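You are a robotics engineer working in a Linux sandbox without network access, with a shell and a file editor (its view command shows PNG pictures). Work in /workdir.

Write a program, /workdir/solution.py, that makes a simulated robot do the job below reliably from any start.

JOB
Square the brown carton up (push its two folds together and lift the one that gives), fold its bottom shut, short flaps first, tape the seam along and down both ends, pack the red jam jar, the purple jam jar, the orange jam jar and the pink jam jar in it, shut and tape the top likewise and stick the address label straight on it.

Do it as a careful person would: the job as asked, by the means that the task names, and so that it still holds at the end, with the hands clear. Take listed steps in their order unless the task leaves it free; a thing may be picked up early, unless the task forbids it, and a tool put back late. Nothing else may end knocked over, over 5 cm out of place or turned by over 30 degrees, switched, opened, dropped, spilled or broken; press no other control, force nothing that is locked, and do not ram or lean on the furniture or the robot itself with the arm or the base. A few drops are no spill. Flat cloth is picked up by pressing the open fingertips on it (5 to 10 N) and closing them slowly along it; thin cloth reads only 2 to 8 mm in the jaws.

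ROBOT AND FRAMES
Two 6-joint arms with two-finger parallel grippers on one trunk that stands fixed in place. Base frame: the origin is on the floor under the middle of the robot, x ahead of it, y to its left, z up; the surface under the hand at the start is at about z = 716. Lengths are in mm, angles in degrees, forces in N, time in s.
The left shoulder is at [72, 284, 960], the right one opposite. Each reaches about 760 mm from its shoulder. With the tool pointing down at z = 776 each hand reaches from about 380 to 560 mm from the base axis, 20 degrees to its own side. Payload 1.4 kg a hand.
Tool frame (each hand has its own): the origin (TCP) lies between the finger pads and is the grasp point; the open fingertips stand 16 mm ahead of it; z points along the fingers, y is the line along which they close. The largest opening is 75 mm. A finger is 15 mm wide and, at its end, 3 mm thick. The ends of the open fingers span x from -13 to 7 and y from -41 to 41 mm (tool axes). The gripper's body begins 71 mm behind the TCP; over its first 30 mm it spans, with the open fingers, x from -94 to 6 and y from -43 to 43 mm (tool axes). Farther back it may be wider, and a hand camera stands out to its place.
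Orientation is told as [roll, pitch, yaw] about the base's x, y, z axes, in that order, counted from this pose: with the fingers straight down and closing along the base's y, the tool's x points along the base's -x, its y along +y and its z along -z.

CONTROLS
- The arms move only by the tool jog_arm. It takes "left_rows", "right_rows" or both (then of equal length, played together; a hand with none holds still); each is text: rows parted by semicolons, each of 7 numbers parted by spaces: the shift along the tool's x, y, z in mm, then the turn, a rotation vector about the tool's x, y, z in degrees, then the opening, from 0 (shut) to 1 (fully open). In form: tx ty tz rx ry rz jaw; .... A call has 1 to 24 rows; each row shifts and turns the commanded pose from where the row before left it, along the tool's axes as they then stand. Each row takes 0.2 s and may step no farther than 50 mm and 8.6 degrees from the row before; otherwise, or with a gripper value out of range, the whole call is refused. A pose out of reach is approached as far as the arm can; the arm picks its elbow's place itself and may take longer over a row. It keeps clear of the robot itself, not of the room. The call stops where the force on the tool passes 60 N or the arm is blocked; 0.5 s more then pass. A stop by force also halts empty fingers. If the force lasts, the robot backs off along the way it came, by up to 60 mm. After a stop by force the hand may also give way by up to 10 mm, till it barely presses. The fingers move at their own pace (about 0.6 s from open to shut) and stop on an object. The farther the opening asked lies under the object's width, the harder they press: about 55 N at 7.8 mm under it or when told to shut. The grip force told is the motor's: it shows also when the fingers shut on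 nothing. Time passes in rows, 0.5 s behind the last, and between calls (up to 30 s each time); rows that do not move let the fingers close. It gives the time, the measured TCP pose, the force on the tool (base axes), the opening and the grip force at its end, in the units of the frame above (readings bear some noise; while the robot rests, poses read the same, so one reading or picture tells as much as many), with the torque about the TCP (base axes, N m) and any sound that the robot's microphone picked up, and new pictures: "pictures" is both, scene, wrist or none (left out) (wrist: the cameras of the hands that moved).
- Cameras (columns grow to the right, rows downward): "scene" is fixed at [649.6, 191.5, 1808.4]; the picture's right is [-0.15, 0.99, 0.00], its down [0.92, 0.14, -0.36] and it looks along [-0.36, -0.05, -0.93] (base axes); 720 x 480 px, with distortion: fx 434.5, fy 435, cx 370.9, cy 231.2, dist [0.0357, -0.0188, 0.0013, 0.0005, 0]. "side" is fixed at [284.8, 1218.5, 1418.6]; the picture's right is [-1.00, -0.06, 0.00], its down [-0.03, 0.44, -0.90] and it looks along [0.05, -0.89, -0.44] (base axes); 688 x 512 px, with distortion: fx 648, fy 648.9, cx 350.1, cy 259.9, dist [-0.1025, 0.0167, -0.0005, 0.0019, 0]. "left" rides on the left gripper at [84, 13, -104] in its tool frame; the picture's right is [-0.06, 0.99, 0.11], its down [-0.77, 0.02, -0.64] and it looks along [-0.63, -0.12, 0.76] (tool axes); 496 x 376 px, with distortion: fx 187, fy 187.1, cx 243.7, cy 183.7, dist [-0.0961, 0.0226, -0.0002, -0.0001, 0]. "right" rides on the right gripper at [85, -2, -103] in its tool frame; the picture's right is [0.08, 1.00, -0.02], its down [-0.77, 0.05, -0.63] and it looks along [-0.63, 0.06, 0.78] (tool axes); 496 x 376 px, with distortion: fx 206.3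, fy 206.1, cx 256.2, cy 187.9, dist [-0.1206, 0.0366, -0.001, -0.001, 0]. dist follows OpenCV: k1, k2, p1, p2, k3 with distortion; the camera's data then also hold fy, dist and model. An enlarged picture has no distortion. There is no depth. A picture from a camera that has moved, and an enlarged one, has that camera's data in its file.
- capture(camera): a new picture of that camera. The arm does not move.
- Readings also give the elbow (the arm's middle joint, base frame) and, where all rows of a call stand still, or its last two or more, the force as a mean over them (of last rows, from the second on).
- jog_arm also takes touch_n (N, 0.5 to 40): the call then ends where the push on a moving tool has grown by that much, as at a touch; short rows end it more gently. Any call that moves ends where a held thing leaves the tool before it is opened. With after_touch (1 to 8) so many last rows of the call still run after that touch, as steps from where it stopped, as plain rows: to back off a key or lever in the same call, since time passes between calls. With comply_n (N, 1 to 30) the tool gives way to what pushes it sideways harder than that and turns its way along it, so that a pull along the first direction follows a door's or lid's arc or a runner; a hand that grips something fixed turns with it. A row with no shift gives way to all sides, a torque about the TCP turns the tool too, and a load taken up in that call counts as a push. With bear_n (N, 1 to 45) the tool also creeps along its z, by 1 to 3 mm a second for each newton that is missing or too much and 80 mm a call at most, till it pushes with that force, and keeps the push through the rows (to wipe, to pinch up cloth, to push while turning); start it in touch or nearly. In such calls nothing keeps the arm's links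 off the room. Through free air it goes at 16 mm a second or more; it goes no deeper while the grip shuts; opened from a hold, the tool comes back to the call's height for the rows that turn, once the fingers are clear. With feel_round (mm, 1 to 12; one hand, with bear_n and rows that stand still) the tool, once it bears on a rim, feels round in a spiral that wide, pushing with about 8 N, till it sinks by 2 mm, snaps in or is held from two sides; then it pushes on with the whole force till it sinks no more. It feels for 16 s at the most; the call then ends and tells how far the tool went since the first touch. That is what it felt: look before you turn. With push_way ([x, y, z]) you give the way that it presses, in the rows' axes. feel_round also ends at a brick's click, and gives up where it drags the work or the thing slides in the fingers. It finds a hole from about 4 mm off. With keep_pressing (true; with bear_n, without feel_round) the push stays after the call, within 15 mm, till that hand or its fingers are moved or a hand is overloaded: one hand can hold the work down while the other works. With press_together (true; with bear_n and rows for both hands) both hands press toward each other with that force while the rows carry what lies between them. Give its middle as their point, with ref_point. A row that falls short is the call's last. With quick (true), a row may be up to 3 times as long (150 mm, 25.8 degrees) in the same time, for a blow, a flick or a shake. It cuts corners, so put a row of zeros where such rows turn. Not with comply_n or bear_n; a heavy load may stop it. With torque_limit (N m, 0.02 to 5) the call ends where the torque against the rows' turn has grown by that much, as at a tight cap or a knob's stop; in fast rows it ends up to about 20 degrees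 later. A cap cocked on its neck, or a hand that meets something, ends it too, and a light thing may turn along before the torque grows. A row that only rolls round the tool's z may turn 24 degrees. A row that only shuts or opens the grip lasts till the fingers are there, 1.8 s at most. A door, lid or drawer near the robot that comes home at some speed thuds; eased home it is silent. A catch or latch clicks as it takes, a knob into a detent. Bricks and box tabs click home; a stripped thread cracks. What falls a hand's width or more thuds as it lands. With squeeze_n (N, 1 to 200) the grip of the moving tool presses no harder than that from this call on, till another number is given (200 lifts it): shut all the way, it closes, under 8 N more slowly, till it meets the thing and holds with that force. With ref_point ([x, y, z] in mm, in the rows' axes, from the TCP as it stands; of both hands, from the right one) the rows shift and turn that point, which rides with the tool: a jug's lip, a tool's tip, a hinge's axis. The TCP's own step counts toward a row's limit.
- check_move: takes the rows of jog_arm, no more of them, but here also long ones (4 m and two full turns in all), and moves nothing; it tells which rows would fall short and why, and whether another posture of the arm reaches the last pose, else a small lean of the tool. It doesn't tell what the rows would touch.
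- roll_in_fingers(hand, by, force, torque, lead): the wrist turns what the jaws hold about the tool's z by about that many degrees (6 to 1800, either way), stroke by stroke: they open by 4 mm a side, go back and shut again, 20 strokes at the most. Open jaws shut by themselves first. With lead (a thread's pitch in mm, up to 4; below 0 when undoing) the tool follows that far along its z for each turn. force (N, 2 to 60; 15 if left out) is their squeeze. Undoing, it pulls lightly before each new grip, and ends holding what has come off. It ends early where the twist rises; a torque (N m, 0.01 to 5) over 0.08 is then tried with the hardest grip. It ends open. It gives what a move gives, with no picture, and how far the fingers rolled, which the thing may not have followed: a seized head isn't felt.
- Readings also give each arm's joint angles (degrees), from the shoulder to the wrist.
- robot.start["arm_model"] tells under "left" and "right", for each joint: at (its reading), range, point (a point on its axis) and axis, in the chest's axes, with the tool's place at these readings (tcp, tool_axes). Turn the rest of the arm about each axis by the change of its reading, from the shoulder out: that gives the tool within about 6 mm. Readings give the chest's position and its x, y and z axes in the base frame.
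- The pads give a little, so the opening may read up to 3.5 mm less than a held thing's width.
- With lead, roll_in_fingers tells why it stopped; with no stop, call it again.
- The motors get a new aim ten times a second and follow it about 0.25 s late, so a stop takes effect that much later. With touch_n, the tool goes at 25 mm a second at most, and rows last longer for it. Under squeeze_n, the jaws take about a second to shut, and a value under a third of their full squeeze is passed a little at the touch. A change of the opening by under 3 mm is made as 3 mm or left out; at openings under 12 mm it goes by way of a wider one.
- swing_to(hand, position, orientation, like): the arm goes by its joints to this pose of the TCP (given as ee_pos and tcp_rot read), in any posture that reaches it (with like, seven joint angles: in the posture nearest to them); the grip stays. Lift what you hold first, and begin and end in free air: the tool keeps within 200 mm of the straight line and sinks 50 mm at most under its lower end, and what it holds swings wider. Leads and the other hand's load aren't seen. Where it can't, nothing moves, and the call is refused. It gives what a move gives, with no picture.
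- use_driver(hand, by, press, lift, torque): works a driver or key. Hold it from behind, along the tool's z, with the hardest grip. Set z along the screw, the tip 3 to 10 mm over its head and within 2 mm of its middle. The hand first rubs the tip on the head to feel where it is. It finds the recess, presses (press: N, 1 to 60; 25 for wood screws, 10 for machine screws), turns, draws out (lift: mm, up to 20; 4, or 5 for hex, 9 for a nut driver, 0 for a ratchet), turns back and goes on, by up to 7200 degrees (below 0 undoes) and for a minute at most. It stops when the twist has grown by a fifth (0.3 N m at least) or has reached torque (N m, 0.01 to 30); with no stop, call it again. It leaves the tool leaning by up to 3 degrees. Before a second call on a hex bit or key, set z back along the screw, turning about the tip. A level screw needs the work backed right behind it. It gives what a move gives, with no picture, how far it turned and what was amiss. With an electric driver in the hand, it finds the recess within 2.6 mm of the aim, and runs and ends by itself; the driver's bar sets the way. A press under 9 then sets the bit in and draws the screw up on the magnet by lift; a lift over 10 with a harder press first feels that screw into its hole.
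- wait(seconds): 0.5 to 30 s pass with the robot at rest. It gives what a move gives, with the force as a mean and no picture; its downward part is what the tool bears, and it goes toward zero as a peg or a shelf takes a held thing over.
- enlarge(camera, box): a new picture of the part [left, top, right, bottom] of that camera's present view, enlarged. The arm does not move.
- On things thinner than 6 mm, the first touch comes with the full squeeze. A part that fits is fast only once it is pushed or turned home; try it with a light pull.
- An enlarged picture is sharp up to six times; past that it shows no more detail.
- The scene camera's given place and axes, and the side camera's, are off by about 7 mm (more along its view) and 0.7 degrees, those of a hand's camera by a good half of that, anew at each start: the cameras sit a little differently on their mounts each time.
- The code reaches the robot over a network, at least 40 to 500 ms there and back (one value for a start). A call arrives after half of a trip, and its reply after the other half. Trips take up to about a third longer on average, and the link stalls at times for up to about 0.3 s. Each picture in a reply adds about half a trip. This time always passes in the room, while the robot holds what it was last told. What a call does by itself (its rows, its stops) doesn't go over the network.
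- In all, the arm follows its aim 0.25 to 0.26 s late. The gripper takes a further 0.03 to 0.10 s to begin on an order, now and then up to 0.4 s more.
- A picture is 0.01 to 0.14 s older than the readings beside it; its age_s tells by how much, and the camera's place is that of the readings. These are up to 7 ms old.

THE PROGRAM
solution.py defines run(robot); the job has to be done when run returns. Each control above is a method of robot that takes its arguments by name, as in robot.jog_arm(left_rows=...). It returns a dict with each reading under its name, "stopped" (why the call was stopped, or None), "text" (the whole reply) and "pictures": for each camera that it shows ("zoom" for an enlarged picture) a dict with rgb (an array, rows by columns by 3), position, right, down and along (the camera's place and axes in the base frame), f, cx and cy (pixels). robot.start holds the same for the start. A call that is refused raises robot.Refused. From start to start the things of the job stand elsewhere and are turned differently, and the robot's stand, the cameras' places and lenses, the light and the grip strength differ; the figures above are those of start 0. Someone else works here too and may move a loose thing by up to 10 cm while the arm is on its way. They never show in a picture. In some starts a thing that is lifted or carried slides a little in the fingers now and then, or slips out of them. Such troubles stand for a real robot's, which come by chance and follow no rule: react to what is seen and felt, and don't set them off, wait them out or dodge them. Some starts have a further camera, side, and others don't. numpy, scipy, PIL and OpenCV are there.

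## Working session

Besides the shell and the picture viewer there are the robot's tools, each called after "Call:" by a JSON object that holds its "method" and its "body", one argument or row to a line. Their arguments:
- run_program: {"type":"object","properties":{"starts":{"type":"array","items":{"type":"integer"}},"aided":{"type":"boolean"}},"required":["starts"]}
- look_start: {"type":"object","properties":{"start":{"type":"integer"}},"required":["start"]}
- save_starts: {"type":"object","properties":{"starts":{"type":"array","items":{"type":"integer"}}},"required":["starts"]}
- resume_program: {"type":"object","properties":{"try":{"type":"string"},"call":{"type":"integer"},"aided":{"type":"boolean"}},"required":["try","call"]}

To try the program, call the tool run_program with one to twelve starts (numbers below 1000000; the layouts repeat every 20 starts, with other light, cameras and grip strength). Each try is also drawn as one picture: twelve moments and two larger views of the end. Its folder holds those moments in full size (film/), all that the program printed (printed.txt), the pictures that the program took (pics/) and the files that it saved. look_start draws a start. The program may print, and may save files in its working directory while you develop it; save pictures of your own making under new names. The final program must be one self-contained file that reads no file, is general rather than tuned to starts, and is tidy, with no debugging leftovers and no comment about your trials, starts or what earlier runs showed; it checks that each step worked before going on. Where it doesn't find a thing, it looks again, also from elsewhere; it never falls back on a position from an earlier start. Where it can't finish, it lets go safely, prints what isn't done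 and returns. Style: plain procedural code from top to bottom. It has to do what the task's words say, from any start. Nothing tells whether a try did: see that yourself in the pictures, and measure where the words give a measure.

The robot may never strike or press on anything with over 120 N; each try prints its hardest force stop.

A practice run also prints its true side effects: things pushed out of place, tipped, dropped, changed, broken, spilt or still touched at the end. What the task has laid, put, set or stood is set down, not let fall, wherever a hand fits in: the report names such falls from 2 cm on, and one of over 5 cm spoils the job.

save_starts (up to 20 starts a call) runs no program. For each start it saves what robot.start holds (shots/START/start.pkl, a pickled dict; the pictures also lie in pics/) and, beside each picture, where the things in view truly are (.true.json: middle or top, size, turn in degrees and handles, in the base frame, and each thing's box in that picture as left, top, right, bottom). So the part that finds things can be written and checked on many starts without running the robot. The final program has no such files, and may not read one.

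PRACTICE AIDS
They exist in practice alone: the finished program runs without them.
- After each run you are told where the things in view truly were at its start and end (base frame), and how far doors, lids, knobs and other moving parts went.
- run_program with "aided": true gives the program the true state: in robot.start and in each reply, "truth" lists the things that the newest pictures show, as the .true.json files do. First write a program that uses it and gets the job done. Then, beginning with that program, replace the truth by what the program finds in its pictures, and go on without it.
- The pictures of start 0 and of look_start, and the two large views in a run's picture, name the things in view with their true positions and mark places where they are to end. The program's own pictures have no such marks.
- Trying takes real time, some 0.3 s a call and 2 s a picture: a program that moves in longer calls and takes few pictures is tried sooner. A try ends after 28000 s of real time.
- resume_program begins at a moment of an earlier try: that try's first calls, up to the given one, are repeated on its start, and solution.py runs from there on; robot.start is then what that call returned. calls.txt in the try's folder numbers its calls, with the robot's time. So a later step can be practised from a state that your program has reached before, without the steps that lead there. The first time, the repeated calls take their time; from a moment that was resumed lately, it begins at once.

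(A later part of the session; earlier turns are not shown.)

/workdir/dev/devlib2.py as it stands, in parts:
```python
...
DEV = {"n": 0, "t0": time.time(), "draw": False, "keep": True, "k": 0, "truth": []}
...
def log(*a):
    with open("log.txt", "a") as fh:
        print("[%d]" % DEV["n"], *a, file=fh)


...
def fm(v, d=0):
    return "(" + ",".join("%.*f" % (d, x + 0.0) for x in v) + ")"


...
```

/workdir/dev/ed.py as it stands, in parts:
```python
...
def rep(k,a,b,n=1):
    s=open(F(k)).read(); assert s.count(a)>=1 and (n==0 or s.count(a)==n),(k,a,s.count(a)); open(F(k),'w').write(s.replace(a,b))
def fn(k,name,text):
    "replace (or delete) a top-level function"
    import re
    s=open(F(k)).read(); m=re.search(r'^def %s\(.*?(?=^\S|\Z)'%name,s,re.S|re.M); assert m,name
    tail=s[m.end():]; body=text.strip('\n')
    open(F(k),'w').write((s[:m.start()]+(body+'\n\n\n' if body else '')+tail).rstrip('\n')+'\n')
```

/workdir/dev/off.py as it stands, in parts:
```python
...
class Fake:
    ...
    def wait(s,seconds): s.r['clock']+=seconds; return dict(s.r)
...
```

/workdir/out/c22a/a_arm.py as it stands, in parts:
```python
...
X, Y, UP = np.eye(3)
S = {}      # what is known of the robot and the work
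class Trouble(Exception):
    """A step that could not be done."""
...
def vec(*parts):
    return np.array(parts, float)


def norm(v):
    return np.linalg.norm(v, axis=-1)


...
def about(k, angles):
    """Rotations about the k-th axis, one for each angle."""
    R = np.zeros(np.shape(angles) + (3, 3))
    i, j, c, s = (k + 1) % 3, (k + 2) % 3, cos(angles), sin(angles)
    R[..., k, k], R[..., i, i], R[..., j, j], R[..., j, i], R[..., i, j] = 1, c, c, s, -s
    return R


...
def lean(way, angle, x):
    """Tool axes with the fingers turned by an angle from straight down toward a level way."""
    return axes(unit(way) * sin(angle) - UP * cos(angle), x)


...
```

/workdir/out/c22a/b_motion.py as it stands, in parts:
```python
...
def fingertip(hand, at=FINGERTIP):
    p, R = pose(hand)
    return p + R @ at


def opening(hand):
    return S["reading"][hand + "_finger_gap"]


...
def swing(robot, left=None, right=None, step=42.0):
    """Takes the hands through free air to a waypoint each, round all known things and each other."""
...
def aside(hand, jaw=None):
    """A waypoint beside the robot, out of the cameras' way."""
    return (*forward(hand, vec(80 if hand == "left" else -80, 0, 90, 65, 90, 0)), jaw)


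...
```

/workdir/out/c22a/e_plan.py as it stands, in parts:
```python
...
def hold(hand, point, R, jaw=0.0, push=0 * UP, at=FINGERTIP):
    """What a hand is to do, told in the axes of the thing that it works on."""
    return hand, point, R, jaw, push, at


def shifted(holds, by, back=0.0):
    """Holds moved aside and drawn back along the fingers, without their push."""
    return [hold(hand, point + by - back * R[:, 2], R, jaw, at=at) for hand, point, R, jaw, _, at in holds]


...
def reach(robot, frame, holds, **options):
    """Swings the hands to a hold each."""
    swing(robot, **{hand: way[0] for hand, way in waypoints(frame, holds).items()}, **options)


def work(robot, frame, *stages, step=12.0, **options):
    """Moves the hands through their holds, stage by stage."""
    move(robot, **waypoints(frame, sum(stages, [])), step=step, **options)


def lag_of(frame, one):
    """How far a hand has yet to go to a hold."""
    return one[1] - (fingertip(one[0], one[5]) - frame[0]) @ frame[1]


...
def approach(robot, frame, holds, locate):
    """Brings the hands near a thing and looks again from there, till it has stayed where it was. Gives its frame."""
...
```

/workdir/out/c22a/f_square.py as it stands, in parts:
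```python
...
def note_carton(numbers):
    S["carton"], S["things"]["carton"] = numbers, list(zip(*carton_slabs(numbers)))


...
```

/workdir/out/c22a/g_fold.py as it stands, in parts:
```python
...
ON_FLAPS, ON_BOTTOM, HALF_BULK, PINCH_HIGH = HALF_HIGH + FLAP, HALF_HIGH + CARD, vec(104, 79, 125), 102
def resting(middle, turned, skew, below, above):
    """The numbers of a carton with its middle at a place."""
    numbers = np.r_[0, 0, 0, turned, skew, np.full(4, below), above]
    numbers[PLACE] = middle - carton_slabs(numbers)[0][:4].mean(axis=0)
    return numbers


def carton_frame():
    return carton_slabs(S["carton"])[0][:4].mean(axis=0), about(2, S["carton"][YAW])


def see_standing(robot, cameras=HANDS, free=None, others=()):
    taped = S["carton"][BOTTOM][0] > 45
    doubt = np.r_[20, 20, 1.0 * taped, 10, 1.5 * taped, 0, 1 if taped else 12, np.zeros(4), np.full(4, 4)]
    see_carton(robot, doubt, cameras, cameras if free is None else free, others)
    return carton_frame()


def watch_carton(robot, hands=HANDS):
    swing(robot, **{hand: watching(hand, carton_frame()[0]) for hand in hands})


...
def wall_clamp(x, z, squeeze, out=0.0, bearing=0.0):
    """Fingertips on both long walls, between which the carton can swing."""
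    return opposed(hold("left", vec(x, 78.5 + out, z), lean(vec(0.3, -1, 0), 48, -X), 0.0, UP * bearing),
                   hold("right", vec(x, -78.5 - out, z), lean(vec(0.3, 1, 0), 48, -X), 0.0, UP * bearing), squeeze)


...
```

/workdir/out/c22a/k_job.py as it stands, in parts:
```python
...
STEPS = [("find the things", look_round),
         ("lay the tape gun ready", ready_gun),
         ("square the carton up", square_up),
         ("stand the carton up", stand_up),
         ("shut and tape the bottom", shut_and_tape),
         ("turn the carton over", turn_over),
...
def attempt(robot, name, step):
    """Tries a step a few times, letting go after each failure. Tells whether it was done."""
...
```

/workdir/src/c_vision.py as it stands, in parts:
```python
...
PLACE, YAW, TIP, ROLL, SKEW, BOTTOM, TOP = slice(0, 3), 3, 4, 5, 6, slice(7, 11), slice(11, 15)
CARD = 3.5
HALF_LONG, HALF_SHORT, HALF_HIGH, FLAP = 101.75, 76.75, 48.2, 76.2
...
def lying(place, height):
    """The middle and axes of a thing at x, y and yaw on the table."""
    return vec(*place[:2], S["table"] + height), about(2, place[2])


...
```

```bash
cd /workdir && cat src/d_survey.py; sed -n '/===== 5/,/===== 6/p' runs/098_start92/log.txt | cut -c1-170
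```

```text
# ---------------------------------------------------------------- getting to know the arms

def survey_postures(robot, hand, points, steepness, distance, count):
    """Postures far apart from each other, on the hand's own side, from which its camera sees some points."""
    view, side = look(robot, hand), 1 if hand == "left" else -1
    q = np.random.default_rng(1).uniform((-60, -15, 40, -78, 25, -112), (60, 85, 165, 78, 155, 112), (30000, 6))
    spheres = balls(hand, q)
    q = q[(room(spheres, hand).min(axis=0) > 40) & ((side * spheres[..., 1] - spheres[..., 3]).min(axis=1) > 45)]
    p, R = forward(hand, view["arms"][hand][0])
    eye, A = R.T @ (view["eye"] - p), R.T @ view["axes"]
    sights = []
    for p, R, spheres in zip(*forward(hand, q), balls(hand, q)):
        trial = dict(view, eye=p + R @ eye, axes=R @ A, balls=spheres[:16])
        away = trial["eye"] - points.mean(axis=0)
        steep = unit(away)[2]
        sights.append(in_sight(trial, points).mean() - 3 * abs(steep - np.clip(steep, *steepness)) - max(0, norm(away) - distance) / 300)
    q = q[np.array(sights) >= min(0.78, np.sort(sights)[-60])]
    scaled, chosen = q / vec(25, 25, 30, 40, 35, 70), [0]
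    for _ in range(count):
        chosen.append(norm(scaled[:, None] - scaled[chosen]).min(axis=1).argmax())
    return sorted(q[chosen[1:]], key=lambda one: one[5])


def sighting(view):
    """The flat carton's pose in a camera's own axes, with the weights that its six numbers deserve, or None."""
    doubt = np.r_[30, 30, 30, 5, 5, 5, np.zeros(9)]
    numbers, cover, share = fit([develop(view)], brown, upper_face, S["carton"], doubt, (60, 30, 15, 8, 4, 4))
    log("sight", view["n"], view["camera"], fm((numbers - S["carton"])[:6], 1), fm(np.sqrt(np.diag(cover)), 1), "%.2f" % share)  #DEV
    if share < 0.6:
        return None
    A, arm = carton_axes(numbers), np.radians(numbers[PLACE] - view["eye"])
    spin, wobble = np.eye(6), np.eye(6)
    spin[3:, 3:], wobble[:3, 3:] = A[:, [2, 0, 1]], np.cross(arm, np.eye(3))
    cover = 2 * spin @ cover @ spin.T + wobble * vec(0.7, 0.7, 0.7, 0.15, 0.15, 0.15) ** 2 @ wobble.T * (view["camera"] in HANDS)
    return view, (numbers[PLACE] - view["eye"]) @ view["axes"], view["axes"].T @ A, np.linalg.inv(np.linalg.cholesky(cover))


def calibrate(views):
    """Finds the arms' and the cameras' errors that make all pictures agree on the flat carton. Gives the pictures that do."""
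    sightings = [found for found in map(sighting, views) if found]
    # For each arm: the joints' offsets, the base's shift and tilt, the camera's shift and turn. Then the scene camera's, and the hand cameras' scale.
    usual = np.r_[np.tile(np.r_[0, 0.25, 0.3, np.zeros(7), -0.7, np.zeros(6)], 2), np.zeros(6), 1.008]
    spread = np.r_[np.tile(np.repeat([0.5, 2.2, 20, 0.3, 3, 0.25], [3, 3, 3, 2, 3, 3]), 2), 4, 4, 10, 0.45, 0.45, 0.45, 0.01]

    def misses(x):
        parts = [(x[4:] - usual) / spread]
        S["carton"][:4], S["mount"]["scene"] = x[:4], x[38:44]
        for hand, arm in zip(HANDS, x[4:38].reshape(2, -1)):
            S["offsets"][hand], S["mount"][hand] = arm[:6], arm[11:]
            S["base"][hand] = BASE[hand] + arm[6:9], from_rotvec(vec(*arm[9:11], 0))
            ahead = BASE[hand] + vec(280, 0, -100)
            parts.append((forward(hand, joints(hand, *rectified(hand, ahead, DOWN_POSE)) + arm[:6])[0] - ahead - 3 * UP) / 4)
        for view, place, A, weights in sightings:
            eye, C = camera_pose(view)
            parts.append(weights @ np.r_[eye + C @ place * x[44] ** (view["camera"] in HANDS) - x[:3], rotvec(C @ A @ about(2, -x[3]))])
        return np.concatenate(parts)

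    solved = least_squares(misses, np.r_[S["carton"][:4], usual], loss="soft_l1", f_scale=2.0, ftol=1e-4, x_scale=np.r_[5, 5, 5, 1, spread])
    left_over = norm(misses(solved.x)[len(usual) + 6:].reshape(-1, 6))
    S["table"] = S["carton"][2] - CARD / 2
    log("calib", fm(S["carton"][:4], 1), fm(left_over), "scale %.3f" % solved.x[44], *[fm(a, 1) for a in solved.x[4:38].reshape(2, -1)])  #DEV
    return [view for (view, *_), miss in zip(sightings, left_over) if miss < 8]


def overview(robot, hands=HANDS):
    """A picture of the whole table, with the arms out of the way."""
    swing(robot, **{hand: aside(hand) for hand in hands})
    S["scene"] = look(robot, "scene")
    return S["scene"]


def watching(hand, point, aside=0.0):
    """A waypoint from which a hand's camera, held high and some degrees to the side, looks toward a place."""
    way = about(2, aside) @ unit((point - BASE[hand]) * (1, 1, 0))
    place = vec(*(BASE[hand] + 270 * way)[:2], S["table"] + 290)
    return tip(hand, place, lean(way, 22, about(2, -1.5 * aside) @ -way))


def other_views(robot, hand):
    """Pictures from above and from a hand's camera, with that hand in one place after the other."""
    yield overview(robot, [hand])
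    for y in (150, 450, 900):
        swing(robot, **{hand: watching(hand, vec(450, y if hand == "left" else -y, 0))})
        yield from (look(robot, camera) for camera in (hand, "scene"))


def close_views(robot, hand, points, steepness, count):
    for q in survey_postures(robot, hand, points, steepness, 260, count):
        swing(robot, **{hand: (*forward(hand, q), 0.0)})
        yield look(robot, hand)


def search(robot, name, finder, hand, view=None):
    """What a finder gives from the picture at hand, or else from other views."""
    for view in itertools.chain([view or look(robot, "scene")], other_views(robot, hand)):
        found = finder(robot, view)
        if found is not None:
            return found
    raise Trouble("the %s was not found" % name)


def get_to_know_arms(robot):
    """Looks at the flat carton from many postures, which shows the arms' and cameras' errors and the table's height."""
    S["things"] = {"low things": [(vec(500, 0, 700), np.eye(3), vec(500, 900, 130))], "placard": [(vec(900, 0, 700), np.eye(3), vec(320, 900, 320))],
                   "bench": [(vec(300, -900, 700), np.eye(3), vec(600, 440, 200))]}
    grip(robot, 0.0, 0.0)
    for _ in range(3):
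        S["carton"] = search(robot, "carton", lambda _, view: find_flat_carton(view), "left", overview(robot))
        middle = S["carton"][PLACE] + 75 * carton_axes(S["carton"])[:, 0]
        views = [look(robot, "scene", middle, 260)]
        angles = np.arange(0, 360, 15)
        rim = np.column_stack([np.clip(250 * cos(angles), -180, 180), np.clip(180 * sin(angles), -130, 130), 0 * angles])
        for pair in zip(*[survey_postures(robot, hand, middle + rim @ carton_axes(S["carton"]).T, (0.55, 1), 480, 12) for hand in HANDS]):
            swing(robot, *[(*forward(hand, q), 0.0) for hand, q in zip(HANDS, pair)])
            S["reading"] = robot.wait(seconds=0.5)
            views += [look(robot, hand) for hand in HANDS]
        calibrate(views)
        good = calibrate(views)
        tints = {camera: [view["tint"] for view in good if view["camera"] == camera] for camera in S["mount"]}
        if tints["scene"] and min(len(tints[hand]) for hand in HANDS) >= 8:
            S["tint"] = {camera: np.median(seen, axis=0) for camera, seen in tints.items()}
            return
    raise Trouble("the pictures of the carton do not agree")


def floor_under(point):
    return TRAY_FLOOR * (box_gap(vec(*point[:2], S["table"] + 8, 0)[None], *tray_boxes(S["tray"])[0]) < 0)


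def find_jars(robot, view, count, clearness=0.48):
    """The lids of up to so many jars that stand about the tray or else beside the carton; their size tells their height."""
    def lowered(lid):
        scale = (view["eye"][2] - S["table"] - floor_under(lid) - JAR_SHAPE * np.mean(lids, axis=0)[3]) / (view["eye"][2] - lid[2])
        return vec(*view["eye"], 0) * (1 - scale) + lid * scale

    lids = []
    for around in (lying(S["tray"], 40)[0], carton_frame()[0]):
        if len(lids) < count:
            seen = find_lids(look(robot, "scene", around, 210) if view["camera"] == "scene" else view, around, 210, 72, clearness=clearness)
            more = [lid for lid in seen if box_gap(lid[None], *carton_frame(), HALF_BULK) > -35 and all(norm(lid - known) > 40 for known in lids)]
            lids = (lids + more)[:count]
    return list(map(lowered, lids))


def jar_boxes(lids):
    return [(lid[:3] - UP * 37, about(2, yaw), vec(27, 12, 37)) for lid in lids for yaw in (0, 45, 90, 135)]


def see_jars(robot, view, count):
    def all_of_them(robot, view):
        lids = find_jars(robot, view, count)
        return lids if len(lids) == count else None

    S["tray"] = search(robot, "tray", find_tray, "right", view)
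    lids = search(robot, "set of jars", all_of_them, "right", view)
    S["things"].update(tray=tray_boxes(S["tray"]), jars=jar_boxes(lids))
    return lids


def take_stock(robot):
    """Finds all things on the table."""
    view = overview(robot)
    S["on table"] = find_table(view)
    S["gun"] = search(robot, "tape gun", find_gun, "left", view)
    S["label"] = search(robot, "label", find_label, "left", view)
    see_jars(robot, view, 4)
    S["things"] = {"gun": gun_boxes(S["gun"]), "feeder": feeder_boxes(S["label"]), "tray": S["things"]["tray"], "jars": S["things"]["jars"]}
    known = covered(view, joined(carton_slabs(S["carton"]), *[slab(*box) for boxes in S["things"].values() for box in boxes]), 10)
    S["things"].update(placard=find_placard(view, known), cloth=find_cloth(view), bench=find_bench())
[296] ===== 5 turn the carton over 1053
[296]    ~lean r 10
[300] see 3 (372,32,836) y38 t90 r0 sk90 (0,0,0,0)(90,90,89,90) (0.72,0.74) sd1.0 ERR (-2,-2,-1) y1 t0 r0 sk-1 (-1,nan,-0,nan)(-0,0,-1,0)
[300]    ~lean r 11
[301]    ~lean l 8
[305]    ~lean r 10
[310] see 3 (503,87,763) y42 t90 r0 sk90 (90,90,90,90)(-1,9,-2,0) (0.14,0.50) sd1.5 ERR (-38,1,-128) y55 t-68 r-1 sk1 (-0,0,nan,nan)(-2,9,-2,-1)
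[314] see 3 (503,87,763) y42 t90 r0 sk90 (90,90,90,90)(-1,9,-1,0) (0.13,0.50) sd1.5 ERR (-38,1,-128) y55 t-68 r-1 sk1 (-0,0,nan,nan)(-2,9,-2,-1)
[315]    ~lean r 16
[316]    ~lean r 11
[317] feeler (-19,1,-52)
[317]    ~lean r 16
[318] TROUBLE the carton has not turned over turn_over:1980
[319]    ~lean l 12
[321]    ~lean r 11
[322]    ~lean r 39
[324]    renew l 18 (0.5,0.2,-3.2) (0.1,0.0,0.3)
[327] see 3 (513,87,836) y42 t90 r0 sk84 (0,0,0,0)(90,90,90,90) (0.37,0.39) sd2.0 ERR (-55,25,-74) y84 t-96 r-1 sk-5 (-90,-90,-90,nan)(89,88,89,89)
[329]    renew r 16 (-3.3,3.5,-1.3) (-0.1,0.2,0.2)
[332] see 3 (525,99,836) y42 t90 r0 sk91 (0,0,0,0)(89,90,90,90) (0.41,0.52) sd1.2 ERR (-8,-13,-39) y39 t-36 r-0 sk2 (-90,-90,nan,nan)(88,88,89,nan)
[332]    ~lean r 39
[332]    !! LIMIT right 10 / 12 [10.  73.7 15.  50.7 45.7  7.1]
[336] see 3 (515,88,836) y42 t90 r0 sk84 (0,0,0,0)(89,90,90,90) (0.38,0.39) sd1.1 ERR (-70,10,-75) y96 t-82 r-1 sk-5 (-90,-90,-90,-90)(88,88,89,nan)
[340] see 3 (525,99,836) y42 t90 r0 sk91 (0,0,0,0)(89,90,90,90) (0.50,0.50) sd1.3 ERR (-8,-13,-39) y39 t-36 r-0 sk2 (-90,-90,nan,nan)(88,88,89,nan)
[340]    ~lean r 39
[340]    !! LIMIT right 10 / 12 [10.1 73.6 15.2 50.7 45.7  7.1]
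[341]    ~lean r 37
[345]    ~lean r 10
[350] see 3 (360,22,763) y17 t90 r0 sk89 (90,90,90,90)(2,1,1,0) (0.31,0.82) sd0.7 ERR (-2,-0,0) y0 t0 r0 sk-0 (-0,nan,-0,0)(1,0,1,-1)
[353] feeler (-1,0,-3)
[354] ===== 6 set the carton straight 1274
```

```bash
cd /workdir && grep -n "def see_carton" src/*.py && sed -n 1,70p src/f_square.py; sed -n 140,249p src/c_vision.py
```

```text
src/f_square.py:22:def see_carton(robot, doubt, cameras=(), free=HANDS, others=()):


# ---------------------------------------------------------------- keeping track of the carton

def note_carton(numbers):
    S["carton"], S["things"]["carton"] = numbers, list(zip(*carton_slabs(numbers)))


def relocated(view, numbers):
    """The carton's numbers after a search for its shape all round the place where it was."""
    seen, found = from_above(view, card), []
    for turned in range(-40, 41, 8):
        trial = numbers + turned * np.eye(15)[YAW]
        inside = distance_inside(covered(view, carton_slabs(trial), 0))
        weights = np.where(inside > 0, np.where(inside < 20, 1, 0.4), -1.0 * (inside > -20)).astype(np.float32)
        _, score, _, (j, i) = cv2.minMaxLoc(cv2.matchTemplate(np.pad(seen, 45), weights, cv2.TM_CCORR))
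        trial[:2] += vec(i - 45, j - 45) * CELL * (view["eye"][2] - numbers[2]) / (view["eye"][2] - S["table"])
        found.append((score, *trial))
    return vec(*max(found)[1:])


def see_carton(robot, doubt, cameras=(), free=HANDS, others=()):
    """Measures the carton's numbers that are in doubt, starting from the known ones and from other guesses.
    If it is not plain to see, the free hands make way and look as well."""
    def fitted(guess):
        return fit(views, brown, carton_slabs, guess, doubt, (24, 14, 8, 5, 4))

    for enough, blur, angle in ((0.55, 4, 0), (0.42, 5.5, 12), (0.42, 7, 0)):
        middle = carton_slabs(S["carton"])[0].mean(axis=0)
        views = [look(robot, "scene", middle, 300)] + [look(robot, camera) for camera in cameras]
        fits = [fitted(guess) for guess in (S["carton"], *others)]
        if max(share for *_, share in fits) < 0.8:
            fits += [fitted(fitted(relocated(views[0], guess))[0]) for guess in (S["carton"], *others[:1])]
        numbers, cover, share = max(fits, key=lambda found: found[2] + 0.025 * (found is fits[0]))
        tell_carton(views, numbers, doubt, cover, [f[2] for f in fits])  #DEV
        if share > enough and cover[0, 0] + cover[1, 1] < blur ** 2:
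            return note_carton(numbers)
        cameras = free
        swing(robot, **{hand: watching(hand, middle, angle if hand == "left" else -angle) for hand in free})
    raise Trouble("the carton was not found")


def see_lying(robot, skews=()):
    """The frame of the carton that lies on its front wall."""
    others = [np.r_[S["carton"][:SKEW], skew, S["carton"][SKEW + 1:]] for skew in skews]
    see_carton(robot, vec(20, 20, 0, 8, 0, 0, 20 * (S["carton"][SKEW] > 5), 0, 2, 10, 2, 0, 2, 2, 2), others=others)
    return lying(carton_place(), 0)


def carton_place():
    return S["carton"][[0, 1, YAW]]


# ---------------------------------------------------------------- squaring up

NEAR_PAD = vec(0, 37.5, 6)


def face_holder(force):
    return [hold("left", vec(75, 25, 9), lean(X, 40, -Y - X), 0.0, -UP * force)]


def flap_lifter(angle, force):
    """The open right hand with its near pad against the edge of the upper layer's long flap."""
    inward, onward = vec(0, cos(angle), -sin(angle)), vec(0, sin(angle), cos(angle))
    push = force * (inward * np.interp(angle, (10, 45), (1, 0.1)) + onward * np.interp(angle, (0, 4, 25), (-0.4, 0.4, 1.7)))
    return [hold("right", vec(160, -HALF_HIGH, 9.5) - FLAP * inward, lean(Y, 14 + angle / 3, X), 1.0, push, NEAR_PAD)]


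def layer_holder(x, force):


def from_above(view, colour, height=0.0):
    """A map of a colour on the table, as if all in view lay at one height."""
    return evidence(view, colour, table_grid(MAP_X, MAP_Y, height)).astype(np.float32)


def stamp(shape, yaw, reach):
    """A shape, given as a function of its own x and y, drawn on the map's cells."""
    x, y = np.mgrid[-reach:reach + 1:CELL, -reach:reach + 1:CELL]
    return shape(x * cos(yaw) + y * sin(yaw), y * cos(yaw) - x * sin(yaw)).astype(np.float32)


def oblong(x, y, length, width):
    return 1.0 * ((np.abs(x) < length / 2) & (np.abs(y) < width / 2))


def best_match(seen, shape, yaws, reach):
    """How well a shape of signed weights fits a map at best (1 is perfect), and its x, y and yaw there."""
    found = []
    for yaw in yaws:
        weights = stamp(shape, yaw, reach)
        _, score, _, (j, i) = cv2.minMaxLoc(cv2.filter2D(seen, -1, weights / np.abs(weights).sum(), borderType=cv2.BORDER_CONSTANT))
        found.append((score, MAP_X[i], MAP_Y[j], yaw))
    score, *place = max(found)
    return score, vec(*place)


def pierced(view, points, slabs):
    """Which rays from the camera through the points meet a slab."""
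    middles, A, halves = slabs
    start = np.einsum("sj,sjk->sk", view["eye"] - middles, A)
    way = np.einsum("nj,sjk->nsk", points - view["eye"], A) + 1e-9
    one, two = (-halves - start) / way, (halves - start) / way
    return (np.maximum(np.minimum(one, two).max(axis=2), 0) < np.maximum(one, two).min(axis=2)).any(axis=1)


def covered(view, slabs, spare=4.0, height=0.0):
    """A map of where slabs hide the table, or a level above it."""
    points = table_grid(MAP_X, MAP_Y, height)
    return pierced(view, points.reshape(-1, 3), (*slabs[:2], slabs[2] + spare)).reshape(points.shape[:2])


def on_slabs(slabs, which, local):
    return slabs[0][which] + np.einsum("njk,nk->nj", slabs[1][which], local)


def outline_marks(view, colour, slabs, reach):
    """Points on the slabs' outline, each with the nearest edge of the image across it: slab, place on it, normal, pixel."""
    rim = [(k, *(side * np.eye(3)[1 - run]), *np.eye(3)[run], t)
           for k, half in enumerate(slabs[2]) for run in (0, 1) for side in (1, -1)
           for t in np.linspace(-half[run], half[run], 3 + int(half[run] / 4.5))[1:-1]]
    rim = np.array(rim)
    which, out, run = rim[:, 0].astype(int), rim[:, 1:4], rim[:, 4:7]
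    local = out * slabs[2][which] + run * rim[:, 7:]
    across = unit(np.cross(np.einsum("nj,njk->nk", on_slabs(slabs, which, local) - view["eye"], slabs[1][which]), run))
    across *= np.sign((across * out).sum(axis=1))[:, None]
    local[:, 2] = np.sign(across[:, 2]) * slabs[2][which, 2]
    points, beside = on_slabs(slabs, which, local), on_slabs(slabs, which, local + across / 4)
    keep = in_sight(view, points) & ~pierced(view, beside, slabs) & ~pierced(view, on_slabs(slabs, which, local + 5 * across), slabs)
    which, local, run, points, beside = which[keep], local[keep], run[keep], points[keep], beside[keep]
    if not keep.any():
        return which, local, np.zeros((0, 2)), np.zeros((0, 2))
    pixels = project(view, points)
    normal = unit(project(view, on_slabs(slabs, which, local + run)) - pixels)[:, ::-1] * (1, -1)
    normal *= 4 * ((project(view, beside) - pixels) * normal).sum(axis=1)[:, None]
    steps = np.linspace(-reach, reach, 41)
    values = colour(sample(view["hues"], pixels[:, None] + steps[:, None] * normal[:, None]))
    before, after = values[:, :-1], values[:, 1:]
    edges = np.where((before > 0) & (after <= 0), steps[:-1] + before / (before - after + 1e-9) * reach / 20, np.inf)
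    edge = edges[np.arange(len(edges)), np.abs(edges).argmin(axis=1)]
    pixels += np.where(np.isfinite(edge), edge, np.nan)[:, None] * normal
    steps = np.linspace(-4, 4, 17)
    for _ in range(2):
        hues = sample(view["hues"], pixels[:, None] + steps[:, None] * unit(normal)[:, None])
        fall = np.maximum(-np.diff(np.clip(colour(hues) + 0.5, 0, 1.3) * np.exp(hues[..., 2])), 1e-4) ** 3
        pixels += (fall @ (steps[1:] - 0.25) / fall.sum(axis=1))[:, None] * unit(normal)
    return which, local, normal, pixels


def misfit(view, slabs, marks):
    """How many millimetres each mark lies outside its edge."""
    which, local, normal, pixels = marks
    return ((project(view, on_slabs(slabs, which, local)) - pixels) * normal).sum(axis=1) / (normal ** 2).sum(axis=1)


def fit(views, colour, model, guess, doubt, reaches):
    """Fits the numbers of a model of slabs to the outline of a colour. Gives them, their covariance and the share of the outline found."""
    numbers, free = guess.astype(float), np.flatnonzero(doubt)
    for reach in reaches:
        marks = [outline_marks(view, colour, model(numbers), reach) for view in views]

        def misses(trial):
            slabs = model(trial)
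            return np.concatenate([misfit(view, slabs, found) for view, found in zip(views, marks)])

        miss = misses(numbers)
        slopes = np.column_stack([misses(numbers + 0.1 * np.eye(len(guess))[k]) - miss for k in free]) / 0.1
        seen = np.isfinite(slopes).all(axis=1)
        miss, slopes, change = miss[seen], slopes[seen], np.zeros(len(free))
        for width in (reach, reach / 2, reach / 3, reach / 4, reach / 4):
            weighted = slopes.T / (1 + ((miss + slopes @ change) / width) ** 2) ** 2 / (2 + reach)
            cover = np.linalg.inv(weighted @ slopes + np.diag(1 / doubt[free] ** 2))
            change = -cover @ (weighted @ miss + (numbers - guess)[free] / doubt[free] ** 2)
        numbers[free] += change
    draw_fit(views, model(numbers), marks)  #DEV
    return numbers, cover, (np.abs(miss + slopes @ change) < 2.5).sum() / max(len(seen), 12)


# ---------------------------------------------------------------- the carton
```

```bash
cd /workdir && cat dev/ed.py && mkdir -p out/c23a && cp src/*.py out/c23a/ && python3 - <<'P'
exec(open('dev/ed.py').read())
fn('h','turn_over','''def pivot_frame(*_):
    """Where the long walls are taken to turn the carton over, while it stands on its flaps or has got as far as its end."""
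    middle, A = carton_frame()
    if S["carton"][TIP] < 45:
        return middle + A @ vec(0, 60, 25), A @ about(2, -90)
    return middle + A @ vec(-25, 0, -60), A


def is_turned(robot):
    """Whether the carton stands on its bottom. On its flaps it has the same outline, so a finger feels for the opening."""
    on_bottom, on_end = (resting(lying(S["spot"], height)[0], (S["spot"][2] + tipped, 90 - tipped, tipped), 90, 90, np.zeros(4))
                         for height, tipped in ((ON_BOTTOM, 0), (HALF_LONG + CARD / 2, 90)))
    note_carton(on_end)
    watch_carton(robot)
    note_carton(on_bottom)
    frame, feeler = see_standing(robot, others=[on_end]), [hold("right", vec(-35, -20, ON_FLAPS - 18), lean(X, 15, -X))]
    if S["carton"][TIP] < 45:
        return False
    swing(robot, aside("left"))
    reach(robot, frame, shifted(feeler, 60 * UP))
    work(robot, frame, feeler, step=8)
    shut = lag_of(frame, *feeler)[2] < -11
    log("feeler", fm(lag_of(frame, *feeler)))  #DEV
    work(robot, frame, shifted(feeler, 60 * UP))
    if shut:
        note_carton(resting(frame[0] + (ON_FLAPS - ON_BOTTOM) * UP, (S["carton"][YAW], 90, 0), 90, 0, np.full(4, 90)))
    return not shut


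def turn_over(robot):
    """Lifts the carton by two points off its middle of mass, so that its bottom swings down, and sets it down on that."""
    if S["failures"] and is_turned(robot):
        return
    ready = wall_clamp(0, S["table"] + 214 - pivot_frame()[0][2], 0, 40)
    frame, goal = approach(robot, pivot_frame(), ready, lambda robot: see_standing(robot) and pivot_frame()), lying(S["spot"], 0)
    work(robot, frame, wall_clamp(0, 0, 0, 30), wall_clamp(0, 0, 0), wall_clamp(0, 0, 5), step=10)
    work(robot, goal, wall_clamp(-45, 190, 5, 0, 0.5), step=10)
    S["reading"] = robot.wait(seconds=3)
    for x, z in ((-45, 165), (-10, 140), (25, 106)):
        log("between", round(norm(fingertip("left") - fingertip("right"))))  #DEV
        if norm(fingertip("left") - fingertip("right")) < 2 * HALF_SHORT - 12:
            raise Trouble("the carton has slipped from the fingers")
        work(robot, goal, wall_clamp(x, z, 5), step=6)
    work(robot, goal, wall_clamp(25, 110, 0), wall_clamp(25, 115, 0, 35), wall_clamp(25, 230, 0, 45))
    if not is_turned(robot):
        raise Trouble("the carton has not turned over")
'''.replace("pivot_frame(*_)","pivot_frame()"))
P
dev/rs "119/155@326 119/147@243 119/153@255 098/92@296" 'after(robot, 5, 6)'; grep -n "=====" runs/119_start155/log.txt | sed -n 6,7p; cat >> dev/d2.py <<'P'


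def after(robot, k, last=99):
    for name, step in STEPS[k:last + 1]:
        log("=====", name)
        if not attempt(robot, name, step): return log("NOT DONE")
    log("ALL DONE")
P
```

```text
import glob
def F(k): return glob.glob('/workdir/src/%s_*.py'%k)[0] if len(k)==1 else '/workdir/'+k
def rep(k,a,b,n=1):
    s=open(F(k)).read(); assert s.count(a)>=1 and (n==0 or s.count(a)==n),(k,a,s.count(a)); open(F(k),'w').write(s.replace(a,b))
def fn(k,name,text):
    "replace (or delete) a top-level function"
    import re
    s=open(F(k)).read(); m=re.search(r'^def %s\(.*?(?=^\S|\Z)'%name,s,re.S|re.M); assert m,name
    tail=s[m.end():]; body=text.strip('\n')
    open(F(k),'w').write((s[:m.start()]+(body+'\n\n\n' if body else '')+tail).rstrip('\n')+'\n')
[(751.4, '119_start155', 326), (513.2, '119_start147', 243), (526.9, '119_start153', 255), (594.5, '098_start92', 296)]
215:[326] ===== 5 turn the carton over 1347
260:[428] ===== 6 set the carton ready 1623
```

```bash
cd /workdir && python3 - <<'P'
exec(open('dev/ed.py').read())
rep('h','''    note_carton(on_end)
    watch_carton(robot)
    note_carton(on_bottom)
''','''    note_carton(on_bottom)
    watch_carton(robot)
''')
P
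tail -8 dev/d2.py; dev/rs "119/155@331 119/147@248 098/92@301" 'after(robot, 5, 6)'
```

```text
    tell_turn(robot, "down")


def after(robot, k, last=99):
    for name, step in STEPS[k:last + 1]:
        log("=====", name)
        if not attempt(robot, name, step): return log("NOT DONE")
    log("ALL DONE")
[(759.2, '119_start155', 331), (520.4, '119_start147', 248), (602.4, '098_start92', 301)]
```

Call:
{"method": "resume_program", "body": {
  "try": "119_start155",
  "call": 331,
  "aided": true
}}

```text
start 155: the program ran to its end; ended at 873 s after 67 calls; force stops 0; side effects: none; picture: runs/123_start155/film.png
truly, at the start (base frame, mm): brown carton middle [504.0, 59.0, 712.0], turned -69.0 degrees; jam jar middle [512.0, -391.0, 751.0], turned 128.0 degrees; brown carton inside top [465.0, 44.0, 789.0], turned -69.0 degrees; jam jar middle [527.0, -306.0, 751.0], turned 171.0 degrees; jam jar middle [579.0, -408.0, 751.0], turned -90.0 degrees; jam jar middle [616.0, -310.0, 751.0], turned 141.0 degrees; address label middle [539.0, 456.0, 786.0], turned -97.0 degrees; hand towel middle [331.0, -786.0, 871.0], its own corners [[180.0, -1014.0, 871.0], [479.0, -1009.0, 871.0], [476.0, -567.0, 871.0], [177.0, -572.0, 871.0]], 100% lying open; red tape gun middle [488.0, 292.0, 739.0], turned -2.0 degrees; label feeder middle [565.0, 453.0, 748.0], turned -97.0 degrees; soap bar drawer middle [361.0, -723.0, 766.0], slid to 0.0 (shut 0.0, open 270.0)
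truly, at the end (base frame, mm): brown carton middle [494.0, -32.0, 760.0], turned -146.0 degrees; jam jar middle [512.0, -391.0, 751.0], turned 128.0 degrees; brown carton inside top [451.0, 32.0, 718.0], turned -146.0 degrees; jam jar middle [527.0, -306.0, 751.0], turned 171.0 degrees; jam jar middle [579.0, -408.0, 751.0], turned -90.0 degrees; jam jar middle [616.0, -310.0, 751.0], turned 141.0 degrees; address label middle [539.0, 456.0, 786.0], turned -97.0 degrees; brown carton back top flap middle [403.0, 91.0, 847.0], turned to 0.9 degrees (shut 90.0, open 0.0); brown carton right top flap middle [365.0, -27.0, 843.0], turned to 0.3 degrees (shut 90.0, open 0.0); brown carton back wall middle [403.0, 92.0, 760.0], turned to 92.4 degrees (shut 90.0, open 0.0); brown carton right wall middle [364.0, -27.0, 760.0], turned to 87.6 degrees (shut 90.0, open 0.0); brown carton front top flap middle [494.0, -31.0, 847.0], turned to 1.3 degrees (shut 90.0, open 0.0); brown carton left top flap middle [533.0, 87.0, 843.0], turned to -0.3 degrees (shut 90.0, open 0.0); brown carton right bottom flap middle [395.0, -5.0, 716.0], turned to 89.9 degrees (shut 90.0, open 0.0); brown carton back bottom flap middle [424.0, 60.0, 712.0], turned to 90.2 degrees (shut 90.0, open 0.0); brown carton left wall middle [533.0, 87.0, 760.0], turned to 87.6 degrees (shut 90.0, open 0.0)
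truly, parts that move: soap bar drawer slides from 0 (shut) to 270 (open) mm: 0 at the start, 0 to 0 on the way, 0 at the end; moth block drawer slides from 0 (shut) to 270 (open) mm: 0 at the start, 0 to 0 on the way, 0 at the end; brown carton left bottom flap turns from 90 (shut) to 0 (open) degrees: 0 at the start, -2.9 to 99.4 on the way, 89.9 at the end; brown carton back bottom flap turns from 90 (shut) to 0 (open) degrees: 0 at the start, -64.4 to 90.3 on the way, 90.2 at the end; brown carton front bottom flap turns from 90 (shut) to 0 (open) degrees: 0 at the start, -0.1 to 90.3 on the way, 90.3 at the end; brown carton right bottom flap turns from 90 (shut) to 0 (open) degrees: -0 at the start, -2.1 to 100.1 on the way, 89.9 at the end; brown carton left wall turns from 90 (shut) to 0 (open) degrees: 2 at the start, 2 to 106.8 on the way, 87.6 at the end; brown carton back wall turns from 90 (shut) to 0 (open) degrees: 178 at the start, 45 to 178 on the way, 92.4 at the end
Could not turn the carton over: the carton has slipped from the fingers.
Could not turn the carton over: the carton has slipped from the fingers.
calls 398 real 1441
```

```bash
cd /workdir && cut -c1-190 runs/123_start155/log.txt
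```

```text
[331] ===== turn the carton over
[331]    ~lean r 19
[335] see 3 (375,87,837) y46 t90 r0 sk92 (0,0,0,0)(85,90,89,90) (0.64,0.64) sd0.9 ERR (-2,-1,2) y-0 t0 r-0 sk-1 (-0,nan,-0,nan)(-5,0,-1,0)
[335]    ~lean r 19
[336]    ~lean r 11
[339] between 117
[339] TROUBLE the carton has slipped from the fingers turn_over:2169
[342]    ~lean r 13
[345]    renew l 16 (-0.7,-1.1,0.1) (-0.3,0.0,-0.1)
[348] see 3 (583,45,816) y132 t-1 r90 sk89 (90,90,90,90)(-1,3,0,0) (0.07,0.07,0.49,0.74) sd0.8 ERR (-4,2,2) y-0 t-1 r2 sk2 (-0,nan,-0,0)(-1,2,-0,1)
[348]    ~lean r 29
[352] see 3 (585,47,816) y132 t-1 r90 sk89 (90,90,90,90)(-2,2,-1,0) (0.54,0.56) sd0.9 ERR (-3,3,2) y1 t-1 r2 sk2 (-0,0,-0,0)(-3,nan,-1,1)
[356] see 3 (584,45,816) y132 t-1 r90 sk89 (90,90,90,90)(-1,3,2,0) (0.67,0.68) sd0.9 ERR (-4,1,2) y-0 t-1 r2 sk2 (-0,nan,-0,0)(-2,2,1,1)
[356]    ~lean r 30
[357]    ~lean r 25
[360] between 115
[360] TROUBLE the carton has slipped from the fingers turn_over:2169
[363]    ~lean r 12
[366]    renew r 19 (-0.2,-0.3,0.1) (-0.0,-0.0,0.0)
[369] see 3 (384,94,763) y24 t90 r0 sk88 (90,90,90,90)(1,-0,1,1) (0.96,0.46) sd0.7 ERR (-1,0,2) y-0 t-0 r0 sk1 (-0,nan,nan,0)(0,1,-0,-0)
[372] feeler (1,-0,-4)
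[373] ===== set the carton ready
[377] see 3 (384,94,762) y24 t90 r0 sk88 (90,90,90,90)(0,-0,1,0) (0.95) sd0.8 ERR (-1,0,2) y-0 t-0 r0 sk-0 (-0,nan,nan,0)(-1,0,-1,-1)
[381] see 3 (383,94,762) y24 t89 r0 sk87 (90,90,90,90)(0,1,-0,1) (0.59,0.59) sd1.3 ERR (-1,0,2) y0 t-1 r-0 sk-1 (nan,0,nan,0)(-1,2,-2,-0)
[385] @ both (385,94,760) y24 t90 r0 sk88 (nan,90,nan,90)(1,-0,1,0) L(509,70,145) F(1,-1,-1) g3 R(327,-20,143) F(0,1,-1) g3
[387] @ trued (403,92,760) y34 t90 r0 sk88 (nan,90,nan,90)(1,-0,1,0) L(530,92,145) F(1,-1,-1) g3 R(368,-32,143) F(0,0,-1) g3
[391]    renew l 19 (-0.4,-0.1,-0.1) (0.0,0.0,-0.1)
[394] see 3 (402,92,762) y34 t90 r0 sk88 (90,90,90,90)(1,-0,1,-0) (0.95) sd0.7 ERR (-1,0,2) y0 t-0 r0 sk0 (-0,nan,nan,0)(-0,0,-0,-1)
[398] see 3 (402,91,762) y34 t90 r0 sk88 (90,90,90,90)(1,-0,1,-1) (0.95,0.92,0.91,0.76,0.76) sd0.6 ERR (-1,-0,1) y0 t-0 r0 sk0 (-0,nan,nan,0)(0,0,-0,-1)
[398] ALL DONE
```

```bash
cd /workdir && ./fin && ./mk && cp src/*.py out/c23a/
```

```text
unused globals {'run'}
2553 lines; longest 166 False []
```

Call:
{"method": "run_program", "body": {
  "starts": [134,135,161,162,163,164,165,166,167,168,169,172]
}}

```text
start 134: the program ran to its end; ended at 1165 s after 596 calls; force stops 0; side effects: none; picture: runs/124_start134/film.png
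truly, at the start (base frame, mm): brown carton middle [450.0, 0.0, 717.0], turned -75.0 degrees; jam jar middle [528.0, -445.0, 753.0], turned 168.0 degrees; brown carton inside top [409.0, -10.0, 794.0], turned -75.0 degrees; jam jar middle [460.0, -366.0, 753.0], turned -82.0 degrees; jam jar middle [366.0, -404.0, 753.0], turned -10.0 degrees; jam jar middle [414.0, -466.0, 753.0], turned -165.0 degrees; address label middle [540.0, 400.0, 790.0], turned -119.0 degrees; brown carton right bottom flap middle [414.0, -190.0, 720.0], turned to -0.0 degrees (shut 90.0, open 0.0); brown carton back bottom flap middle [404.0, -167.0, 726.0], turned to 0.0 degrees (shut 90.0, open 0.0); jar tray middle [447.0, -422.0, 721.0], turned -161.0 degrees; red tape gun middle [476.0, 210.0, 744.0], turned 16.0 degrees; label feeder middle [563.0, 387.0, 753.0], turned -119.0 degrees; brown carton right wall middle [494.0, -169.0, 720.0], turned to 2.0 degrees (shut 90.0, open 0.0); brown carton back wall middle [488.0, -145.0, 726.0], turned to 178.0 degrees (shut 90.0, open 0.0); brown carton front bottom flap middle [366.0, -22.0, 717.0], turned to 0.0 degrees (shut 90.0, open 0.0); brown carton right top flap middle [574.0, -148.0, 720.0], turned to -0.0 degrees (shut 90.0, open 0.0)
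truly, at the end (base frame, mm): brown carton middle [486.0, -85.0, 765.0], turned -150.0 degrees; jam jar middle [468.0, 32.0, 755.0], turned 48.0 degrees; brown carton inside top [448.0, -18.0, 723.0], turned -150.0 degrees; jam jar middle [501.0, -30.0, 755.0], turned 38.0 degrees; jam jar middle [390.0, -17.0, 755.0], turned -46.0 degrees; jam jar middle [426.0, -76.0, 755.0], turned -45.0 degrees; address label middle [437.0, 5.0, 817.0], turned 120.0 degrees; hand towel middle [360.0, -872.0, 876.0], its own corners [[221.0, -1107.0, 876.0], [519.0, -1088.0, 876.0], [495.0, -646.0, 876.0], [196.0, -665.0, 876.0]], 100% lying open; soap bar drawer middle [387.0, -807.0, 771.0], slid to 0.0 (shut 0.0, open 270.0)
truly, parts that move: brown carton right bottom flap turns from 90 (shut) to 0 (open) degrees: -0 at the start, -0.4 to 101.1 on the way, 89.7 at the end; brown carton back bottom flap turns from 90 (shut) to 0 (open) degrees: 0 at the start, -77.1 to 90.3 on the way, 90 at the end; brown carton right wall turns from 90 (shut) to 0 (open) degrees: 2 at the start, 2 to 135 on the way, 88.8 at the end; brown carton back wall turns from 90 (shut) to 0 (open) degrees: 178 at the start, 45 to 178 on the way, 91.2 at the end; brown carton front bottom flap turns from 90 (shut) to 0 (open) degrees: 0 at the start, -0.1 to 90.3 on the way, 90 at the end; brown carton right top flap turns from 90 (shut) to 0 (open) degrees: -0 at the start, -2.6 to 98.5 on the way, 89.7 at the end; soap bar drawer slides from 0 (shut) to 270 (open) mm: 0 at the start, 0 to 0 on the way, 0 at the end; brown carton left bottom flap turns from 90 (shut) to 0 (open) degrees: 0 at the start, -3.1 to 99.3 on the way, 89.7 at the end
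Could not turn the carton over: the carton has slipped from the fingers.
The carton is packed, taped and labelled.

start 135: the program ran to its end; ended at 1197 s after 589 calls; force stops 0; side effects: none; picture: runs/124_start135/film.png
truly, at the start (base frame, mm): brown carton middle [504.0, 59.0, 712.0], turned -69.0 degrees; jam jar middle [512.0, -391.0, 751.0], turned 128.0 degrees; brown carton inside top [465.0, 44.0, 789.0], turned -69.0 degrees; jam jar middle [527.0, -306.0, 751.0], turned 171.0 degrees; jam jar middle [579.0, -408.0, 751.0], turned -90.0 degrees; jam jar middle [616.0, -310.0, 751.0], turned 141.0 degrees; address label middle [539.0, 456.0, 786.0], turned -97.0 degrees; hand towel middle [331.0, -786.0, 871.0], its own corners [[180.0, -1014.0, 871.0], [479.0, -1009.0, 871.0], [476.0, -567.0, 871.0], [177.0, -572.0, 871.0]], 100% lying open; soap bar drawer middle [361.0, -723.0, 766.0], slid to 0.0 (shut 0.0, open 270.0); brown carton left bottom flap middle [419.0, 53.0, 719.0], turned to 0.0 degrees (shut 90.0, open 0.0); brown carton front bottom flap middle [424.0, 28.0, 712.0], turned to 0.0 degrees (shut 90.0, open 0.0); brown carton left wall middle [496.0, 82.0, 719.0], turned to 2.0 degrees (shut 90.0, open 0.0); brown carton back bottom flap middle [477.0, -112.0, 721.0], turned to 0.0 degrees (shut 90.0, open 0.0); brown carton right bottom flap middle [490.0, -134.0, 715.0], turned to -0.0 degrees (shut 90.0, open 0.0); brown carton back wall middle [558.0, -81.0, 721.0], turned to 178.0 degrees (shut 90.0, open 0.0); brown carton left top flap middle [573.0, 112.0, 719.0], turned to 0.0 degrees (shut 90.0, open 0.0)
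truly, at the end (base frame, mm): brown carton middle [490.0, -87.0, 760.0], turned -148.0 degrees; jam jar middle [472.0, 28.0, 754.0], turned 106.0 degrees; brown carton inside top [449.0, -22.0, 718.0], turned -148.0 degrees; jam jar middle [508.0, -31.0, 754.0], turned -79.0 degrees; jam jar middle [390.0, -17.0, 754.0], turned 107.0 degrees; jam jar middle [429.0, -71.0, 754.0], turned 152.0 degrees; address label middle [433.0, 1.0, 812.0], turned 122.0 degrees; hand towel middle [331.0, -786.0, 871.0], its own corners [[180.0, -1014.0, 871.0], [479.0, -1009.0, 871.0], [476.0, -567.0, 871.0], [177.0, -572.0, 871.0]], 100% lying open; soap bar drawer middle [361.0, -723.0, 766.0], slid to 0.0 (shut 0.0, open 270.0)
truly, parts that move: soap bar drawer slides from 0 (shut) to 270 (open) mm: 0 at the start, 0 to 0 on the way, 0 at the end; brown carton left bottom flap turns from 90 (shut) to 0 (open) degrees: 0 at the start, -2.7 to 99.6 on the way, 89.7 at the end; brown carton front bottom flap turns from 90 (shut) to 0 (open) degrees: 0 at the start, -0.6 to 90.9 on the way, 90 at the end; brown carton left wall turns from 90 (shut) to 0 (open) degrees: 2 at the start, 2 to 135 on the way, 90.5 at the end; brown carton back bottom flap turns from 90 (shut) to 0 (open) degrees: 0 at the start, -76.9 to 90.3 on the way, 90 at the end; brown carton right bottom flap turns from 90 (shut) to 0 (open) degrees: -0 at the start, -0.1 to 100.4 on the way, 89.7 at the end; brown carton back wall turns from 90 (shut) to 0 (open) degrees: 178 at the start, 45 to 178 on the way, 89.5 at the end; brown carton left top flap turns from 90 (shut) to 0 (open) degrees: 0 at the start, -2.6 to 99.8 on the way, 89.7 at the end
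The carton is packed, taped and labelled.

start 161: the program ran to its end; ended at 1230 s after 579 calls; force stops 0; side effects: none; picture: runs/124_start161/film.png
truly, at the start (base frame, mm): brown carton middle [471.0, -79.0, 725.0], turned -97.0 degrees; jam jar middle [461.0, -507.0, 761.0], turned -11.0 degrees; brown carton inside top [430.0, -74.0, 802.0], turned -97.0 degrees; jam jar middle [385.0, -395.0, 761.0], turned -39.0 degrees; jam jar middle [359.0, -484.0, 761.0], turned 137.0 degrees; jam jar middle [467.0, -445.0, 761.0], turned 53.0 degrees; address label middle [544.0, 339.0, 799.0], turned -69.0 degrees; brown carton right bottom flap middle [369.0, -243.0, 728.0], turned to -0.0 degrees (shut 90.0, open 0.0); brown carton back bottom flap middle [368.0, -218.0, 734.0], turned to 0.0 degrees (shut 90.0, open 0.0); brown carton right wall middle [451.0, -253.0, 728.0], turned to 2.0 degrees (shut 90.0, open 0.0); brown carton back wall middle [454.0, -228.0, 734.0], turned to 178.0 degrees (shut 90.0, open 0.0); jar tray middle [420.0, -450.0, 730.0], turned -25.0 degrees; label feeder middle [568.0, 348.0, 761.0], turned -69.0 degrees; red tape gun middle [478.0, 178.0, 753.0], turned -3.0 degrees; brown carton right top flap middle [532.0, -263.0, 728.0], turned to -0.0 degrees (shut 90.0, open 0.0); brown carton back top flap middle [539.0, -238.0, 734.0], turned to 0.0 degrees (shut 90.0, open 0.0)
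truly, at the end (base frame, mm): brown carton middle [459.0, -110.0, 773.0], turned -154.0 degrees; jam jar middle [452.0, 8.0, 763.0], turned -3.0 degrees; brown carton inside top [426.0, -40.0, 731.0], turned -154.0 degrees; jam jar middle [481.0, -53.0, 763.0], turned 77.0 degrees; jam jar middle [368.0, -30.0, 763.0], turned 73.0 degrees; jam jar middle [399.0, -93.0, 763.0], turned 170.0 degrees; address label middle [417.0, -11.0, 824.0], turned -64.0 degrees; hand towel middle [260.0, -883.0, 884.0], its own corners [[99.0, -1104.0, 884.0], [398.0, -1112.0, 884.0], [414.0, -670.0, 884.0], [116.0, -662.0, 884.0]], 100% lying open; soap bar drawer middle [293.0, -821.0, 779.0], slid to 0.0 (shut 0.0, open 270.0)
truly, parts that move: brown carton right bottom flap turns from 90 (shut) to 0 (open) degrees: -0 at the start, -0.1 to 100.8 on the way, 89.7 at the end; brown carton back bottom flap turns from 90 (shut) to 0 (open) degrees: 0 at the start, -79 to 90.3 on the way, 90 at the end; brown carton right wall turns from 90 (shut) to 0 (open) degrees: 2 at the start, 2 to 135 on the way, 88.7 at the end; brown carton back wall turns from 90 (shut) to 0 (open) degrees: 178 at the start, 45 to 178 on the way, 91.3 at the end; brown carton right top flap turns from 90 (shut) to 0 (open) degrees: -0 at the start, -3.9 to 100.2 on the way, 89.8 at the end; brown carton back top flap turns from 90 (shut) to 0 (open) degrees: 0 at the start, -1.1 to 90.3 on the way, 90.1 at the end; soap bar drawer slides from 0 (shut) to 270 (open) mm: 0 at the start, 0 to 0 on the way, 0 at the end; brown carton left bottom flap turns from 90 (shut) to 0 (open) degrees: 0 at the start, -3.1 to 101.4 on the way, 89.7 at the end
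Could not turn the carton over: the carton has slipped from the fingers.
The carton is packed, taped and labelled.

start 162: the program ran to its end; ended at 1137 s after 599 calls; force stops 0; side effects: none; picture: runs/124_start162/film.png
truly, at the start (base frame, mm): brown carton middle [499.0, 113.0, 720.0], turned -116.0 degrees; jam jar middle [361.0, -297.0, 760.0], turned 146.0 degrees; brown carton inside top [461.0, 131.0, 797.0], turned -116.0 degrees; jam jar middle [409.0, -232.0, 760.0], turned 15.0 degrees; jam jar middle [455.0, -356.0, 760.0], turned -19.0 degrees; jam jar middle [480.0, -281.0, 760.0], turned 119.0 degrees; address label middle [549.0, 507.0, 793.0], turned -115.0 degrees; brown carton back bottom flap middle [357.0, 14.0, 729.0], turned to 0.0 degrees (shut 90.0, open 0.0); brown carton right bottom flap middle [350.0, -10.0, 723.0], turned to -0.0 degrees (shut 90.0, open 0.0); hand towel middle [296.0, -746.0, 879.0], its own corners [[135.0, -967.0, 879.0], [434.0, -975.0, 879.0], [450.0, -533.0, 879.0], [151.0, -525.0, 879.0]], 100% lying open; soap bar drawer middle [329.0, -684.0, 774.0], slid to 0.0 (shut 0.0, open 270.0); brown carton front bottom flap middle [422.0, 150.0, 720.0], turned to 0.0 degrees (shut 90.0, open 0.0); brown carton back wall middle [435.0, -23.0, 729.0], turned to 178.0 degrees (shut 90.0, open 0.0); brown carton right wall middle [424.0, -46.0, 723.0], turned to 2.0 degrees (shut 90.0, open 0.0); brown carton left bottom flap middle [436.0, 171.0, 727.0], turned to 0.0 degrees (shut 90.0, open 0.0); brown carton left wall middle [510.0, 135.0, 727.0], turned to 2.0 degrees (shut 90.0, open 0.0)
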